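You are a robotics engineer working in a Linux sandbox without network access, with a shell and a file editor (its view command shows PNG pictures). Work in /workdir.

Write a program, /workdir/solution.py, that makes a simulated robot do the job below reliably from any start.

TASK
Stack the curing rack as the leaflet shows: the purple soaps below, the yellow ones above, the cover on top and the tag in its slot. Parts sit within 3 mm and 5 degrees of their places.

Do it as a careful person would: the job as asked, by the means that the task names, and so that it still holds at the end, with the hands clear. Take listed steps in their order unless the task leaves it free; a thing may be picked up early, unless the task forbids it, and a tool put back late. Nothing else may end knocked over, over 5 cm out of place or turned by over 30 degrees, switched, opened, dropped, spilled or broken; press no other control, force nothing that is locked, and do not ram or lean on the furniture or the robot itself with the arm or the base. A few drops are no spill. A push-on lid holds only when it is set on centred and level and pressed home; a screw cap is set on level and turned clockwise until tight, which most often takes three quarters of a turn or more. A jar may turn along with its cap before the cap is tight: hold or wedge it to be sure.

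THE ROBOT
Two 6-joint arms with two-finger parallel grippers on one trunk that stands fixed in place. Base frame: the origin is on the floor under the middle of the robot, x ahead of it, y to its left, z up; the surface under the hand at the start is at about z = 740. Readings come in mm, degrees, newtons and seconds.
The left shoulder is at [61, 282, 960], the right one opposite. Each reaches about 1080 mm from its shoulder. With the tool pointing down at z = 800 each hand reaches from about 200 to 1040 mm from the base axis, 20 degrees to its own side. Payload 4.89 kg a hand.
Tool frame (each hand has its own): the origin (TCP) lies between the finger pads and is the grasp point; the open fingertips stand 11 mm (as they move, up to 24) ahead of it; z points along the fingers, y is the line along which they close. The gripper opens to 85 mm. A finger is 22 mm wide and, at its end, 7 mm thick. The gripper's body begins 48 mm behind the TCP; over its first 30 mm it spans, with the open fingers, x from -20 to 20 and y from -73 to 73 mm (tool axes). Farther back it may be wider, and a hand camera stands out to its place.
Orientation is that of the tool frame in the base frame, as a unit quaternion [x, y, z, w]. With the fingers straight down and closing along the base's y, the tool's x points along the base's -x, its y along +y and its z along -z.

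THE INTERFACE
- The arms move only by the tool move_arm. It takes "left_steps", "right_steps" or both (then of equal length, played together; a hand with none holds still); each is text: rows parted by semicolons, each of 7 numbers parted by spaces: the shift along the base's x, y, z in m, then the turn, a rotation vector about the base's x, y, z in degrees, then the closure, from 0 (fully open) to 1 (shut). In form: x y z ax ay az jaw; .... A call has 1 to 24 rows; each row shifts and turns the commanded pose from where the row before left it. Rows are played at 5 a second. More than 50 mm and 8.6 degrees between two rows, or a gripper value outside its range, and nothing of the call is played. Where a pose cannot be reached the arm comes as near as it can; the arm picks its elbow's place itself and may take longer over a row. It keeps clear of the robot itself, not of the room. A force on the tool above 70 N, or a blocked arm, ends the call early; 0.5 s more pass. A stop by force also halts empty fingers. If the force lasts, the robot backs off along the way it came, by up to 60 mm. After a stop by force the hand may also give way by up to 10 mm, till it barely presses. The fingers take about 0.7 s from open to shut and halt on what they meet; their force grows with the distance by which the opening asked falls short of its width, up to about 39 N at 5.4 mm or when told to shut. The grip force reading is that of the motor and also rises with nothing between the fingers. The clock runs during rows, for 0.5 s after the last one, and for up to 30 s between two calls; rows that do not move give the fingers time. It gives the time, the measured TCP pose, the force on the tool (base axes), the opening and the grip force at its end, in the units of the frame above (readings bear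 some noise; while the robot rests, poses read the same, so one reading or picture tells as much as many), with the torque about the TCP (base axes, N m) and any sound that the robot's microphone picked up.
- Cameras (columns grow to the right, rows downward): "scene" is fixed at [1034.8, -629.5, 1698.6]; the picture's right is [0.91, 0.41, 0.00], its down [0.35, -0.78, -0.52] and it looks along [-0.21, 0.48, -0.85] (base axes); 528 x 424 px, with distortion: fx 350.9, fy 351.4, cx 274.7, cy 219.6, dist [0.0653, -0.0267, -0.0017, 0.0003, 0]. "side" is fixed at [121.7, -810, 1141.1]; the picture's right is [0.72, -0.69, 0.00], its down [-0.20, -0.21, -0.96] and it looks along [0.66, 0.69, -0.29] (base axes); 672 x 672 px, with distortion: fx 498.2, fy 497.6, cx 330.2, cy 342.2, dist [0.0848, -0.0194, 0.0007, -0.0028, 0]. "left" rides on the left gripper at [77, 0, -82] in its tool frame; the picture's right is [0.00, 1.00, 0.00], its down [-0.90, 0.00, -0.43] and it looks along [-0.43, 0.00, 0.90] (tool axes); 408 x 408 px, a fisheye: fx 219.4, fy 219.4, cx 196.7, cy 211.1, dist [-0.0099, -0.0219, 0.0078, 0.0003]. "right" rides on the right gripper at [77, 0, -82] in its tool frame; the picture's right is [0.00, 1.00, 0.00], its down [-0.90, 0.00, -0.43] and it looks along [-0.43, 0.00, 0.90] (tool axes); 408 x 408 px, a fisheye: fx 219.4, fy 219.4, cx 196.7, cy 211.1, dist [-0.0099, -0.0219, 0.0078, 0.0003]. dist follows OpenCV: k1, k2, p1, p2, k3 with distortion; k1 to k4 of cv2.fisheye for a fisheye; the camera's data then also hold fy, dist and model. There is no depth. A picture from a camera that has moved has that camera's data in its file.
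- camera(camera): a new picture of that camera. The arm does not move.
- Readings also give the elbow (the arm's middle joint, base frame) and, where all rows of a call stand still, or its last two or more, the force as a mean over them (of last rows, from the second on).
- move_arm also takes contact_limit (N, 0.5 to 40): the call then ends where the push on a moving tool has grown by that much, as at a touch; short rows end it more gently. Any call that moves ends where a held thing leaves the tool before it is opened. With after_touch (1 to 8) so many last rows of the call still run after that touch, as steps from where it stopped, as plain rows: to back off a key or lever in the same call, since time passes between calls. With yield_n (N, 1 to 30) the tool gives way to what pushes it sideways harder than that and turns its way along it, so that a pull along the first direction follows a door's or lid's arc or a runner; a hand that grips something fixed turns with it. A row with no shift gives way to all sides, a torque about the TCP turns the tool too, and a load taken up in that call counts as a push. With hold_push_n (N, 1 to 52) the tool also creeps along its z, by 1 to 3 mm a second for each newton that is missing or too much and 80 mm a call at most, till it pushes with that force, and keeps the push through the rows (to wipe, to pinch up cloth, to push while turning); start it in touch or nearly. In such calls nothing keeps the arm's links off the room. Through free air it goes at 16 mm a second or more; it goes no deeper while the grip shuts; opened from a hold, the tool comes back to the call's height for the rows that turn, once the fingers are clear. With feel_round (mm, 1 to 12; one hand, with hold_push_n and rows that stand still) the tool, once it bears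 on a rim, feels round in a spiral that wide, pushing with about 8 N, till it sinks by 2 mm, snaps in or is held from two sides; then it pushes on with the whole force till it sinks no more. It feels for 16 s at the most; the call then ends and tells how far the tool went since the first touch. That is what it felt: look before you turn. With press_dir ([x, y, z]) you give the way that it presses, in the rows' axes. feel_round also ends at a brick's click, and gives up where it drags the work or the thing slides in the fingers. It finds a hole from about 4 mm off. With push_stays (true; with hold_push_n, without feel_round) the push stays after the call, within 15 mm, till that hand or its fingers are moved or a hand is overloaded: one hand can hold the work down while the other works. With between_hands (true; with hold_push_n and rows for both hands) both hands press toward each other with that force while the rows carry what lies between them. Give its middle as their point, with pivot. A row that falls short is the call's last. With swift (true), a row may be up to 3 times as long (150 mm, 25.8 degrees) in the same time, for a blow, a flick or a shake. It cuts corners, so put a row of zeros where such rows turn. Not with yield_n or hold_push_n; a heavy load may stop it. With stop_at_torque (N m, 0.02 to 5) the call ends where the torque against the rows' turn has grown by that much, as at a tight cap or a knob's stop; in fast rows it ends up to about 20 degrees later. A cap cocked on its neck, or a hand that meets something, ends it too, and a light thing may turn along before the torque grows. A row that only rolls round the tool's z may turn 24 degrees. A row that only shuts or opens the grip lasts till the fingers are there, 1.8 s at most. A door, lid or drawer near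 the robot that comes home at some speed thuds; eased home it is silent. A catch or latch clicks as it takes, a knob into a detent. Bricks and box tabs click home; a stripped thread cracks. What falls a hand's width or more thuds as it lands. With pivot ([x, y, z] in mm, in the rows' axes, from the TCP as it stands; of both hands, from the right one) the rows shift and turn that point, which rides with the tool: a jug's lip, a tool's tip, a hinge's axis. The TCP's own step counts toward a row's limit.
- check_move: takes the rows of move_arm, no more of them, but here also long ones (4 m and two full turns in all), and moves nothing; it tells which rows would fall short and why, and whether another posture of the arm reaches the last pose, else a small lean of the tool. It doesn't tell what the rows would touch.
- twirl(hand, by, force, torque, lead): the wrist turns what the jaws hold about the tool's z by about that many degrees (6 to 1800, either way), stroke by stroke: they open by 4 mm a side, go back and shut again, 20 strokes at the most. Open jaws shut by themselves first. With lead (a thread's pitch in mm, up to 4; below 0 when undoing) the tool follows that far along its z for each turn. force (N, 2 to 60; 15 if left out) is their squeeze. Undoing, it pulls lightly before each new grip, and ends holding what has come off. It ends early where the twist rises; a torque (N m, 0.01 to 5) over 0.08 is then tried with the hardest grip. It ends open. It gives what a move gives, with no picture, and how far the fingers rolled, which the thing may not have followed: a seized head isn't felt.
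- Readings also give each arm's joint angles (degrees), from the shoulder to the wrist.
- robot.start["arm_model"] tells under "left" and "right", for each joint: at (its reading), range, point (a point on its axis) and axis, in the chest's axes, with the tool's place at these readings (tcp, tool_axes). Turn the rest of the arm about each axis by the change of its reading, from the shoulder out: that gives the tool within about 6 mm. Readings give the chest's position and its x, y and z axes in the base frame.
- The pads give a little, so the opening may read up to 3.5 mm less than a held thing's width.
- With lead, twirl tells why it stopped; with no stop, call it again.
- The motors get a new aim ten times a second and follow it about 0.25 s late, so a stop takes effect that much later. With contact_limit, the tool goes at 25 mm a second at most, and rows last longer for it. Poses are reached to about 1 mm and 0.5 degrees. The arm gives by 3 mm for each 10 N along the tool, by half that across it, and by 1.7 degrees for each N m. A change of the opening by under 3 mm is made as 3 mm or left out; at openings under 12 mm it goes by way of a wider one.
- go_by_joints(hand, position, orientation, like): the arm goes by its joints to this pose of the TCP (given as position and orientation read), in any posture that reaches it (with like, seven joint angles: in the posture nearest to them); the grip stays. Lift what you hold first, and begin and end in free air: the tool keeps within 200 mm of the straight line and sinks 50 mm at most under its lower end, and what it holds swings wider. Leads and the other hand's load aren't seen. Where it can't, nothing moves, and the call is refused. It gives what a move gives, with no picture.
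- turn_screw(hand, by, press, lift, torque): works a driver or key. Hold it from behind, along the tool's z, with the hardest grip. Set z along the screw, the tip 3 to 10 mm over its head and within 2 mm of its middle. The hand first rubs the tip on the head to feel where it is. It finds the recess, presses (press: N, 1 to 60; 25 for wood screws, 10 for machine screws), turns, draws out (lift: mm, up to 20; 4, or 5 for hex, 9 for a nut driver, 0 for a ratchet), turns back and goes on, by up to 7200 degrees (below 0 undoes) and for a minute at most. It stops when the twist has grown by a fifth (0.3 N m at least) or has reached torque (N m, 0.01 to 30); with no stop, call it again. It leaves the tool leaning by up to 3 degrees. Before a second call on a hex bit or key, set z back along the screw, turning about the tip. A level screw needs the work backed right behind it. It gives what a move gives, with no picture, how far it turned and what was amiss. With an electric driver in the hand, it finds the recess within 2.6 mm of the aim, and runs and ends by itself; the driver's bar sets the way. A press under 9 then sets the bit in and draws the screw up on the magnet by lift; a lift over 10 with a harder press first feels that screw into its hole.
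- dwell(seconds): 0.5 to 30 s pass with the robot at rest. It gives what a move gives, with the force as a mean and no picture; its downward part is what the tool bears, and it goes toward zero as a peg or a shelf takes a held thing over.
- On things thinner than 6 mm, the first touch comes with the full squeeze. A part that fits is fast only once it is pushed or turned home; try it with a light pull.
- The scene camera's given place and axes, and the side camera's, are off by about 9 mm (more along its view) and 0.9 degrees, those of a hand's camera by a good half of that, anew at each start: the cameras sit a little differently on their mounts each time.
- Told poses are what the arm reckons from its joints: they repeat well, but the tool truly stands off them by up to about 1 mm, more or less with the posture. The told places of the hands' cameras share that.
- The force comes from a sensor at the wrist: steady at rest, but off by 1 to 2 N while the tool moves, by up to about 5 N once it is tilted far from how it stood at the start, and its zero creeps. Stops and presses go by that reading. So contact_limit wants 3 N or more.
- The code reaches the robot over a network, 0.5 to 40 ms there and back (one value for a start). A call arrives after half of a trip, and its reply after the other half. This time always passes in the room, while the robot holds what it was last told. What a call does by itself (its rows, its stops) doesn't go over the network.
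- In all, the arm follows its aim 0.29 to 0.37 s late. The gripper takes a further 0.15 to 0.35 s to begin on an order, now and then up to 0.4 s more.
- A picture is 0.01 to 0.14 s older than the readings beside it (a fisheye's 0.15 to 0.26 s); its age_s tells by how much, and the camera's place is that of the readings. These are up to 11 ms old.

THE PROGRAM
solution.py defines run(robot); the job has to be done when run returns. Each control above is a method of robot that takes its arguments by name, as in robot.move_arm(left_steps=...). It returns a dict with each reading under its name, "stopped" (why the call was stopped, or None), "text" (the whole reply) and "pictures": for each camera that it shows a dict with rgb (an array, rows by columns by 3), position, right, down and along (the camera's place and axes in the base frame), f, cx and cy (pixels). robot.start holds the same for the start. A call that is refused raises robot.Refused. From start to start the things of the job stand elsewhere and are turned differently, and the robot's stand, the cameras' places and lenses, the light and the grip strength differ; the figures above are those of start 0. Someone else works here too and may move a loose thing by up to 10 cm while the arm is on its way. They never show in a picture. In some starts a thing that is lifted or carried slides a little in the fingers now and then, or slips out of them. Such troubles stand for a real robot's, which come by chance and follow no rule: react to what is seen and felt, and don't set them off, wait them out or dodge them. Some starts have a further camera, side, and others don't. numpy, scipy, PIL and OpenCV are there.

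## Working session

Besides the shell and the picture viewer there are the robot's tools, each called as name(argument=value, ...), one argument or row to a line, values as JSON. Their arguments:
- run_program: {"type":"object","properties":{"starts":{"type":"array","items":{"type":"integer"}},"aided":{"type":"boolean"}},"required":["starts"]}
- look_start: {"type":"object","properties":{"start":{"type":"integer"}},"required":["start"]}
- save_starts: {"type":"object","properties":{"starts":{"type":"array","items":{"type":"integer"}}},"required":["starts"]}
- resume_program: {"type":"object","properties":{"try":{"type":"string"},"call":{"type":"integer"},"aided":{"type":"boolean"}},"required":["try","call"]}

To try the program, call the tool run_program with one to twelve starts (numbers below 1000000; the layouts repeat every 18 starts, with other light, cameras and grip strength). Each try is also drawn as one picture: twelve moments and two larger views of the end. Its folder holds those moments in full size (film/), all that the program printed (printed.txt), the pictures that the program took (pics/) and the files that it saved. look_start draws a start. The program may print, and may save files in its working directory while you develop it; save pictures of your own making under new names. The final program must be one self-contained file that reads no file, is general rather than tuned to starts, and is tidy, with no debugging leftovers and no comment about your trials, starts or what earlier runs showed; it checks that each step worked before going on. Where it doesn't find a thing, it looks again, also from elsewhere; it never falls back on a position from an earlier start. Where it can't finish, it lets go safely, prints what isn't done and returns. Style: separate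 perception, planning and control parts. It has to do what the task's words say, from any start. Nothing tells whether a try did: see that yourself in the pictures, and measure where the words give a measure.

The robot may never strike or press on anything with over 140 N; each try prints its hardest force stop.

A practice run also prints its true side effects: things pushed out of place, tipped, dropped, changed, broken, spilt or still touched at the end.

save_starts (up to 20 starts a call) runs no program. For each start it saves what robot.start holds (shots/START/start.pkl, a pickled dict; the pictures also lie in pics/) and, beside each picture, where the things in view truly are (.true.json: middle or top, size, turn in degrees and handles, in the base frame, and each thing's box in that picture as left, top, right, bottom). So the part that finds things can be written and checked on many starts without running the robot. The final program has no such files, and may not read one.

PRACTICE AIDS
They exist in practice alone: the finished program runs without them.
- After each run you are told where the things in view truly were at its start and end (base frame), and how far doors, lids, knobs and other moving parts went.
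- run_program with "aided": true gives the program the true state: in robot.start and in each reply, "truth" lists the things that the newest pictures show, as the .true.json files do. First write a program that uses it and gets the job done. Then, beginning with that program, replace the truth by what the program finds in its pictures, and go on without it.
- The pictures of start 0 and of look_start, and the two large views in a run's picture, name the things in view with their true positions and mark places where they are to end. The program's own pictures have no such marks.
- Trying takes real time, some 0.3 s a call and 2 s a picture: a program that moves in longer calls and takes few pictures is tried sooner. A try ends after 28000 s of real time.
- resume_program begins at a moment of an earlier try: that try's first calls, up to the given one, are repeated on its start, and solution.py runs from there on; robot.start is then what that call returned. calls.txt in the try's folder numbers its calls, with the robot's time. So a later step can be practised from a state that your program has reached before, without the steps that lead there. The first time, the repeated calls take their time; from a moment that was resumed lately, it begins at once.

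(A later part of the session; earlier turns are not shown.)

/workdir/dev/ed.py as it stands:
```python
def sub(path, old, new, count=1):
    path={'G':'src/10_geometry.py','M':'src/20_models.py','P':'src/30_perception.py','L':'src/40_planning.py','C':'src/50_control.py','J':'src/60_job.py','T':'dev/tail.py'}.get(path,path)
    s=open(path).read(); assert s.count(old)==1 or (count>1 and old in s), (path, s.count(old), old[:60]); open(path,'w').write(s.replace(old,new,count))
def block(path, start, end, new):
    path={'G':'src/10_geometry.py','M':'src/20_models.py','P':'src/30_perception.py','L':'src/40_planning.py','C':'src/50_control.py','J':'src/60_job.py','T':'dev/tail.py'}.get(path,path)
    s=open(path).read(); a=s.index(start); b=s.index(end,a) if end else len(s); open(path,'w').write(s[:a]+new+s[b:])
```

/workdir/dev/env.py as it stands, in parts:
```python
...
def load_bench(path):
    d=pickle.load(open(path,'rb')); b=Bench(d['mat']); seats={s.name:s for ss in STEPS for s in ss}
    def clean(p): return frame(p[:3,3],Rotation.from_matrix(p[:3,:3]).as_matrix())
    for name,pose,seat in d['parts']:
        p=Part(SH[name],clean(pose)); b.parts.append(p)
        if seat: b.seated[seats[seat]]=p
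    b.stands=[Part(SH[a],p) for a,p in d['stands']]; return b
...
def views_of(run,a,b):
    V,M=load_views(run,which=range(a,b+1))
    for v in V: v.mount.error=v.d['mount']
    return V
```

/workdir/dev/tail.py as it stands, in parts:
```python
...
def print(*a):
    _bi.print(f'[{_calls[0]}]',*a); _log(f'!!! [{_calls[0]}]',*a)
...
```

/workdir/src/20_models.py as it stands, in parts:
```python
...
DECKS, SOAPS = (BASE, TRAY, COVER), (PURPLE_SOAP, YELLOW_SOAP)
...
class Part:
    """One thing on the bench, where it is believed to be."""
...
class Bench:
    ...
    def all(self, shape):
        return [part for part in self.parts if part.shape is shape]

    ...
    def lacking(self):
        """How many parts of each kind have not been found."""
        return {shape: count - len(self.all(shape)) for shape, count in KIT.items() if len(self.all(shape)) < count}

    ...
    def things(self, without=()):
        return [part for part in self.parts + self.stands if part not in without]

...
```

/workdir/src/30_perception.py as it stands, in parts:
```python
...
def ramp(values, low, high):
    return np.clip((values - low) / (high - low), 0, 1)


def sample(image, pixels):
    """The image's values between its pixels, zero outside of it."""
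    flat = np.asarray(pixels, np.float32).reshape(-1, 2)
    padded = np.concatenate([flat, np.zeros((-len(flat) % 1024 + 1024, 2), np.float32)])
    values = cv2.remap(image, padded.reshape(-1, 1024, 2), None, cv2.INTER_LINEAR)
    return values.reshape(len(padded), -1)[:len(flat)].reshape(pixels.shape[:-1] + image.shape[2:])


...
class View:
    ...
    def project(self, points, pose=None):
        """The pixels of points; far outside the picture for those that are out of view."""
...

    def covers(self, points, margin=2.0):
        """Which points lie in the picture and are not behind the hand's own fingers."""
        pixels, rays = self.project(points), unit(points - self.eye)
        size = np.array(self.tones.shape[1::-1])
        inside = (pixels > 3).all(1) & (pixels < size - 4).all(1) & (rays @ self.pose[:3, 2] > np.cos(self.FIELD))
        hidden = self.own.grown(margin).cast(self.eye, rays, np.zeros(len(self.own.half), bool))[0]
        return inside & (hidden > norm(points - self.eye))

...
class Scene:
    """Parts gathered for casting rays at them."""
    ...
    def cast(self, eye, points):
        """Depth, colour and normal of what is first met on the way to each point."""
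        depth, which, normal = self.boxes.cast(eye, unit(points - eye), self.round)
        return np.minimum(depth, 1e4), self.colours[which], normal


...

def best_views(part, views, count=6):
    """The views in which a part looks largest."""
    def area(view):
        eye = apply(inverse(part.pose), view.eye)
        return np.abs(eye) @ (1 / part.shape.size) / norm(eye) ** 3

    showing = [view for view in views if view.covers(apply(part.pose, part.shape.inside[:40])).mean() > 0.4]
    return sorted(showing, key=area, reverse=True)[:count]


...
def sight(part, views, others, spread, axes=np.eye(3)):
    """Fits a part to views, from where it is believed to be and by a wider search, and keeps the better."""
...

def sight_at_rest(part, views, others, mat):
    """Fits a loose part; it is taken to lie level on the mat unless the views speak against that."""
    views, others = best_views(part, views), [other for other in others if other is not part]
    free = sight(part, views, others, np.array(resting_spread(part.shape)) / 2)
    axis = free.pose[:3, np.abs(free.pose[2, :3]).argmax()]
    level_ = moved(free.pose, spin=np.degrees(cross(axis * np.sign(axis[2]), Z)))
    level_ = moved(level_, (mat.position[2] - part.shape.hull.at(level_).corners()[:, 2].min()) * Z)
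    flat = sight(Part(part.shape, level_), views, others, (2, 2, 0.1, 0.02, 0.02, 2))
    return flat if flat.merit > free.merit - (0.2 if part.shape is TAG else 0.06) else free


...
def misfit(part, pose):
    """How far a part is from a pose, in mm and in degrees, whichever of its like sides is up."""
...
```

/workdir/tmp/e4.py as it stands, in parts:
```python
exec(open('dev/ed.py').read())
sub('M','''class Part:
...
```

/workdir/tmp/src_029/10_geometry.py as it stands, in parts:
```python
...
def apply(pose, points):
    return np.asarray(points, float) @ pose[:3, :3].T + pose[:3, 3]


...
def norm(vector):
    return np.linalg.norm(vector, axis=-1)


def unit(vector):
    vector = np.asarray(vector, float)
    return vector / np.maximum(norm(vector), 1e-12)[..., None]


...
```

View /workdir/tmp/a.png

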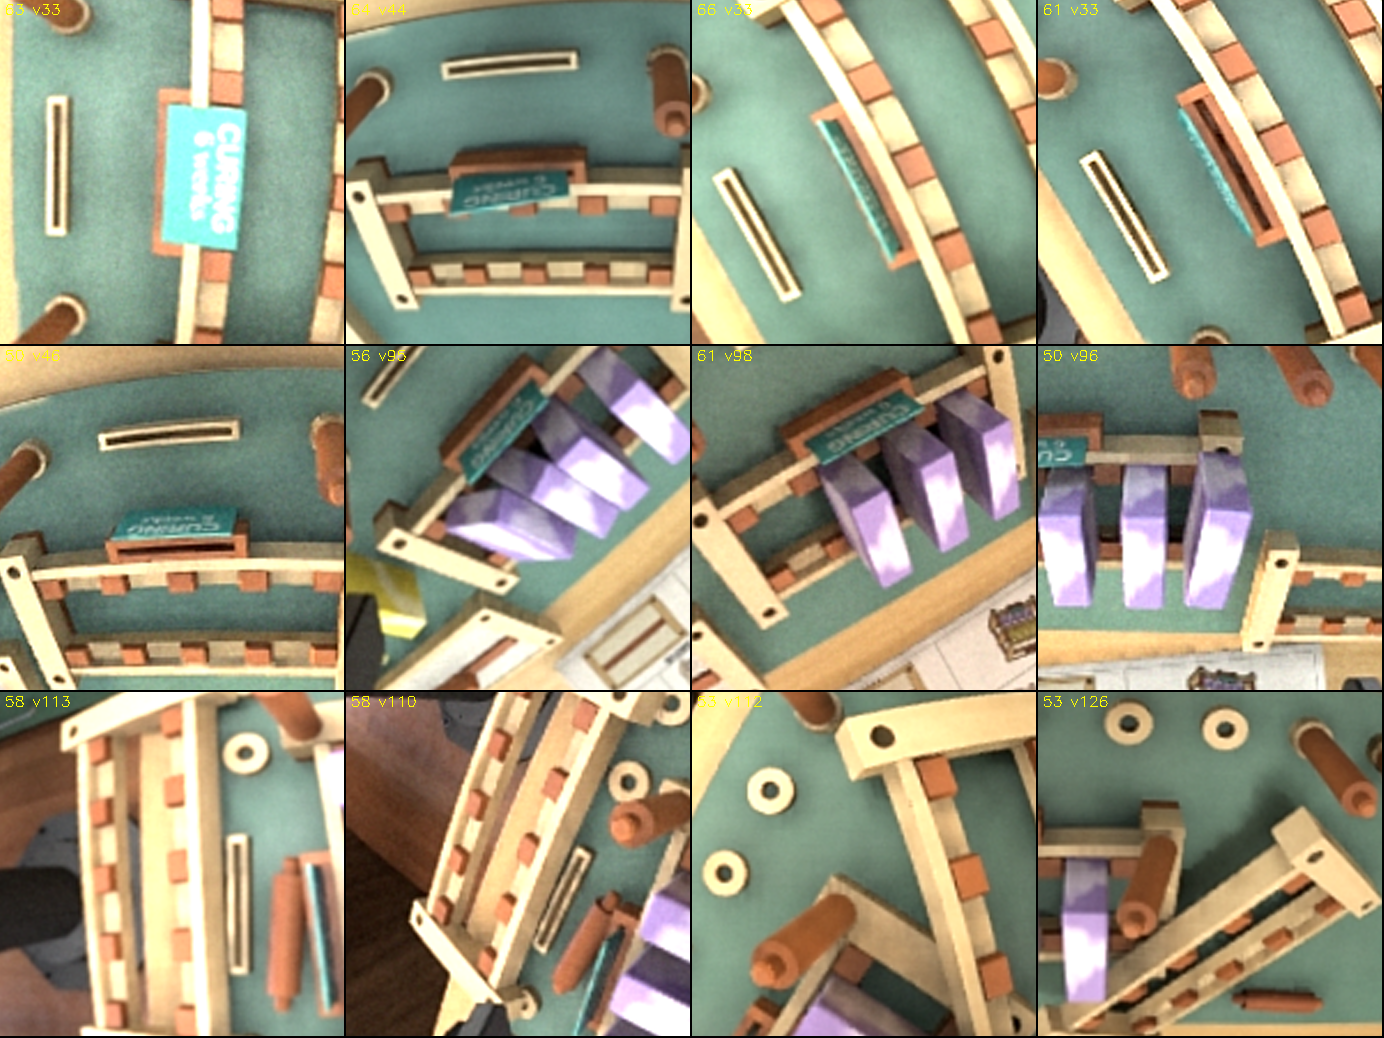

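```bash
cd /workdir; cp -r src tmp/src_031; cat > tmp/e5.py <<'E'
exec(open('dev/ed.py').read())
sub('P','''    def covers(self, points, margin=2.0):''','''    def rays(self, step):
        """The directions of every so many pixels of a hand camera's picture."""
        height, width = self.tones.shape[:2]
        grid = np.stack(np.meshgrid(np.arange(0, width, step), np.arange(0, height, step)), -1) + (step - 1) / 2
        flat, angles = (grid - self.centre) / self.focal, np.linspace(0, 1.4, 100)
        angle = np.interp(norm(flat), angles * np.polyval([*self.lens[3::-1], 1], angles ** 2), angles)[..., None]
        return np.concatenate([unit(flat) * np.sin(angle), np.cos(angle)], -1) @ self.pose[:3, :3].T

    def covers(self, points, margin=2.0):''')
sub('P','''def best_views(''','''class Surplus:
    """What views show of a colour beyond what the known parts account for."""

    def __init__(self, views, known, colour):
        scene, self.layers = Scene(known), []
        for view in views:
            rays, size = view.rays(2), view.tones.shape[1::-1]
            depth, met, _ = scene.cast(view.eye, view.eye + rays.reshape(-1, 3))
            depth, met = (cv2.resize(image.reshape(rays.shape[:2]).astype(np.float32), size,
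                                     interpolation=cv2.INTER_NEAREST) for image in (depth, met == colour))
            shown = view.colours[colour]
            weight = view.open_area * (1 - shown * cv2.dilate(met, np.ones((5, 5))))
            self.layers.append((view, np.dstack([2 * shown - 1, weight, depth])))

    def near(self, point, count=8):
        """The same, from those views only that show a point from nearest."""
        few = copy.copy(self)
        showing = [layer for layer in self.layers if layer[0].covers(point[None])[0]]
        few.layers = sorted(showing, key=lambda layer: norm(layer[0].eye - point))[:count]
        return few

    def at(self, points):
        """From -1 where the views agree that the colour is not at a point, to 1 where they agree that it is."""
        votes, total = -0.3, 0.6
        for view, layer in self.layers:
            vote, weight, depth = np.moveaxis(sample(layer, view.project(points)), -1, 0)
            distance = norm(points - view.eye)
            weight = weight * (distance < depth + 2) * ramp(-distance, -650, -450)
            votes, total = votes + weight * vote, total + weight
        return np.broadcast_to(votes / total, points.shape[:-1])


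def tumbled_proposals(shape, surplus, mat, spots=4):
    """Poses, at any height and slant, that fit a kind of part into the largest surpluses of its colour."""
    grid = np.stack(np.meshgrid(np.arange(-260, 400, 8), np.arange(-620, 620, 8), np.arange(-8, 250, 8),
                                indexing="ij"), -1)
    grid = apply(mat.pose, grid)
    values = np.maximum(surplus.at(grid), 0)
    grid, values = grid[values > 0], values[values > 0]
    dice, found, reach = np.random.default_rng(0), [], 0.6 * shape.size.max()
    for _ in range(spots):
        if values.sum() < 2:
            break
        centres = grid[dice.choice(len(grid), 200, p=values / values.sum())]
        spot = max(centres, key=lambda centre: values @ (norm(grid - centre) < 20))
        inside = norm(grid - spot) < reach
        anchors = dice.choice(grid[inside], 6000, p=values[inside] / values[inside].sum())
        found += settle(shape, surplus.near(spot), anchors, dice)
        grid, values = grid[~inside], values[~inside]
    return [pose for score, pose in sorted(found, key=lambda match: -match[0]) if score > 0]


def settle(shape, surplus, anchors, dice):
    """The best few unlike poses, as (score, pose), from a random search that begins at points of the part."""
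    inside, beside = shape.inside[:50], shape.beside[:30]

    def scores(positions, turns):
        values = surplus.at(positions[..., None, :] + np.concatenate([inside, beside]) @ np.swapaxes(turns, -1, -2))
        return values[..., :len(inside)].mean(-1) - 0.3 * (values[..., len(inside):].mean(-1) - 1) / 2

    turns = Rotation.from_quat(dice.normal(size=(len(anchors), 4)) * ((0.3, 0.3, 1, 1) if shape in DECKS else 1))
    positions, turns = anchors - turns.apply(dice.choice(inside, len(anchors))), turns.as_matrix()
    for count, width in ((120, 8.0), (60, 6.0), (40, 4.0), (30, 3.0), (30, 2.0), (30, 1.5), (30, 1.0)):
        best = np.argsort(-scores(positions, turns))[:count]
        steps = width * dice.normal(size=(count, 30, 6)) * (np.arange(30) > 0)[:, None]
        spins = Rotation.from_rotvec(steps[..., 3:].reshape(-1, 3) * 2.5 / shape.size.max()).as_matrix()
        positions, turns = positions[best, None] + steps[..., :3], spins.reshape(count, 30, 3, 3) @ turns[best, None]
        best = np.arange(count), scores(positions, turns).argmax(1)
        positions, turns = positions[best], turns[best]
    kept = []
    for score, pose in sorted(zip(scores(positions, turns), map(frame, positions, turns)), key=lambda m: -m[0]):
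        if all(max(misfit(Part(shape, pose), other)) > 12 for _, other in kept):
            kept.append((score, pose))
    return kept[:4]


def best_views(''')
sub('P','''def sight_at_rest(''','''def sight_tumbled(part, views, others):
    """Fits a part that may lie at any slant, from a rough pose."""
    for spread in (4.0, 2.5, 1.5):
        slant = 100 * spread / part.shape.size.max()
        seen = sight(part, best_views(part, views), others, (spread, spread, spread, slant, slant, slant))
        part = Part(part.shape, seen.pose)
    return seen


def sight_at_rest(''')
E
python3 tmp/e5.py; cat > dev/t48.py <<'E'
exec(open('dev/env.py').read())
cases=[('031_start63',26,39),('031_start63',40,51),('031_start64',26,39),('031_start64',40,51),('031_start66',26,39),('031_start56',92,102),('031_start56',103,116),('031_start61',77,90),('031_start61',91,102),('031_start50',78,91),('031_start50',92,103),('031_start58',106,119),('031_start58',135,148),('031_start53',108,121),('031_start53',122,133)]
for run,a,z in cases[int(sys.argv[1])::2]:
    b=load_bench(f'runs/{run}/b{a:03d}_after.pkl'); V=views_of(run,a,z)
    for shape,count in b.lacking().items():
        t=time.time(); S=Surplus(V,b.things()+[b.mat],shape.key); t1=time.time(); P=tumbled_proposals(shape,S,b.mat); t2=time.time()
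        R=[sight_tumbled(Part(shape,p),V,b.things()) for p in P[:6]]
        print(run[4:],a,shape.name,count,len(P),'t',round(t1-t),round(t2-t1),round(time.time()-t2))
        for p,s in sorted(zip(P,R),key=lambda r:-r[1].merit)[:count+1]: print('    ',s.pose[:3,3].round(),s.pose[2,:3],f'e{s.edges:.2f} c{s.colour:.2f} n{s.count}',s.convincing,'from %.0f/%.0f'%misfit(Part(shape,p),s.pose))
        best=max(R,key=lambda s:s.merit,default=None)
        if best and best.convincing: b.parts.append(Part(shape,best.pose))
E
for i in 0 1; do python3 dev/t48.py $i > tmp/o$i.txt 2>&1 & done; wait; cat tmp/o[01].txt | sed -E 's/ +/ /g'
```

```text
start63 26 tag 1 16 t 2 3 5
 [797. -28. 782.] [-1. 0.02 0.07] e0.77 c0.94 n835 True from 1/5
 [797. -27. 782.] [ 1. -0.02 0.06] e0.77 c0.94 n834 True from 2/4
start64 26 tag 1 9 t 2 2 2
 [842. 38. 962.] [0.34 0.89 0.31] e0.36 c0.47 n33 True from 2/2
 [843. 39. 960.] [-0.42 -0.7 0.57] e0.32 c0.44 n65 True from 0/1
start66 26 tag 1 16 t 1 2 2
 [823. -44. 911.] [ 0.59 0.8 -0.06] e0.28 c0.30 n236 False from 1/2
 [819. -45. 902.] [-0.64 0.77 0.06] e0.25 c0.29 n251 False from 2/2
start56 103 purple soap 1 16 t 1 6 5
 [634. 429. 783.] [-0.01 -0.05 1. ] e0.48 c0.81 n756 True from 4/6
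 [635. 428. 768.] [-0. -0.28 0.96] e0.52 c0.71 n582 True from 15/15
start61 91 purple soap 1 16 t 1 5 5
 [758. 11. 800.] [0. 0.01 1. ] e0.84 c0.93 n1032 True from 2/4
 [758. 11. 800.] [-0. -0.01 1. ] e0.84 c0.92 n1032 True from 5/3
start50 92 purple soap 1 16 t 1 3 6
 [746. 98. 811.] [ 0.01 -0. -1. ] e0.80 c0.85 n1231 True from 4/4
 [746. 98. 811.] [0.01 0. 1. ] e0.80 c0.85 n1231 True from 11/4
start58 135 tray 1 16 t 1 4 9
 [ 458. -396. 796.] [-0.91 0.01 0.42] e0.10 c0.16 n1818 False from 2/0
 [519. 146. 868.] [0.79 0.45 0.42] e0.13 c-0.00 n1707 False from 2/1
start53 122 tray 1 16 t 1 5 6
 [ 526. -347. 743.] [ 0.32 -0.94 0.09] e0.55 c0.03 n794 False from 1/1
 [574. -50. 730.] [-0.08 -0.99 -0.08] e0.49 c-0.15 n944 False from 15/2
start53 122 post 3 16 t 1 3 2
 [538. 102. 775.] [ 0.06 -0.04 -1. ] e0.40 c0.53 n299 False from 2/1
 [536. 96. 797.] [ 0.07 -0.01 1. ] e0.35 c0.52 n253 False from 3/3
 [ 529. -187. 865.] [ 0.17 -0.65 -0.74] e0.28 c0.63 n202 False from 4/2
 [536. 101. 808.] [0.13 0.38 0.92] e0.28 c0.52 n179 False from 2/2
start63 40 tag 1 16 t 1 4 5
 [796. -28. 781.] [-1. -0. 0.02] e0.71 c0.94 n849 True from 1/4
 [796. -28. 781.] [-1. 0. 0.04] e0.70 c0.94 n850 True from 2/16
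start64 40 tag 1 16 t 1 2 3
 [635. 85. 951.] [ 0.5 -0.75 -0.43] e0.61 c0.69 n93 True from 2/5
 [746. 33. 790.] [ 0.02 0.17 -0.99] e0.64 c0.50 n599 True from 3/10
start56 92 purple soap 1 16 t 1 5 5
 [628. 434. 799.] [ 0.01 0.77 -0.64] e0.80 c0.94 n969 True from 13/10
 [635. 428. 786.] [-0. -0.3 -0.95] e0.41 c0.77 n753 False from 11/12
start61 77 purple soap 1 16 t 1 6 5
 [759. 11. 800.] [0. 0. 1.] e0.85 c0.95 n1088 True from 12/13
 [759. 11. 800.] [0. 0. 1.] e0.85 c0.95 n1088 True from 12/12
start50 78 purple soap 1 16 t 1 5 5
 [745. 97. 811.] [-0.01 0.01 -1. ] e0.83 c0.83 n999 True from 12/16
 [745. 98. 811.] [ 0.01 -0.01 -1. ] e0.83 c0.81 n1024 True from 14/18
start58 106 tray 1 16 t 1 5 9
 [ 484. -416. 737.] [0.29 0.89 0.35] e0.09 c0.25 n2158 False from 2/0
 [ 434. -310. 749.] [ 0.88 -0.47 -0.05] e0.09 c0.19 n3250 False from 0/0
start58 106 post 1 16 t 1 5 2
 [592. 312. 900.] [ 0.65 0.2 -0.74] e0.19 c0.44 n269 False from 1/1
 [560. 36. 864.] [-0.35 0.86 -0.38] e0.19 c0.35 n412 False from 2/3
start53 108 tray 1 16 t 1 5 11
 [ 431. -351. 749.] [ 0.43 -0.54 0.72] e0.09 c0.21 n2185 False from 0/0
 [ 429. -457. 724.] [ 0.58 -0.19 0.79] e0.06 c0.27 n2945 False from 1/0
start53 108 post 3 16 t 1 3 1
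 [593. 275. 875.] [0.73 0.53 0.43] e0.19 c0.46 n284 False from 4/3
 [576. 266. 852.] [-0.27 -0.96 0.12] e0.16 c0.37 n304 False from 3/1
 [574. 268. 867.] [ 0.55 0.8 -0.24] e0.14 c0.40 n307 False from 1/2
 [560. 131. 845.] [ 0.78 -0.22 -0.59] e0.15 c0.25 n376 False from 2/1
```

```bash
cd /workdir && wc -l src/*.py && cat dev/build.sh && ls tmp | head -100 && ls runs | tail -20
```

```text
    24 src/00_head.py
   150 src/10_geometry.py
   391 src/20_models.py
   721 src/30_perception.py
   444 src/40_planning.py
   171 src/50_control.py
   338 src/60_job.py
  2239 total
#!/bin/bash
cd /workdir; cat src/*.py > solution.py; [ "$1" = final ] || sed "s/@@INJECT@@/$(cat dev/inject.txt)/" dev/tail.py >> solution.py; python3 -c "import ast;ast.parse(open('solution.py').read())"; wc -l solution.py
a.png
b.png
e1.py
e2.py
e3.py
e4.py
e5.py
found0.pkl
found1.pkl
found11.pkl
found13.pkl
found2.pkl
found4.pkl
g0.txt
g1.txt
m0.png
m1.png
m14r.npy
o0.txt
o1
o1.txt
o17.txt
o2
o2.txt
o23.txt
p1.txt
p2.txt
s1.txt
s2.txt
s3.txt
src_009
src_019
src_029
src_031
029_start55
029_start57
029_start62
030_start56
030_start58
030_start60
030_start61
030_start63
030_start64
030_start65
030_start66
030_start67
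031_start50
031_start53
031_start56
031_start58
031_start61
031_start63
031_start64
031_start66
```

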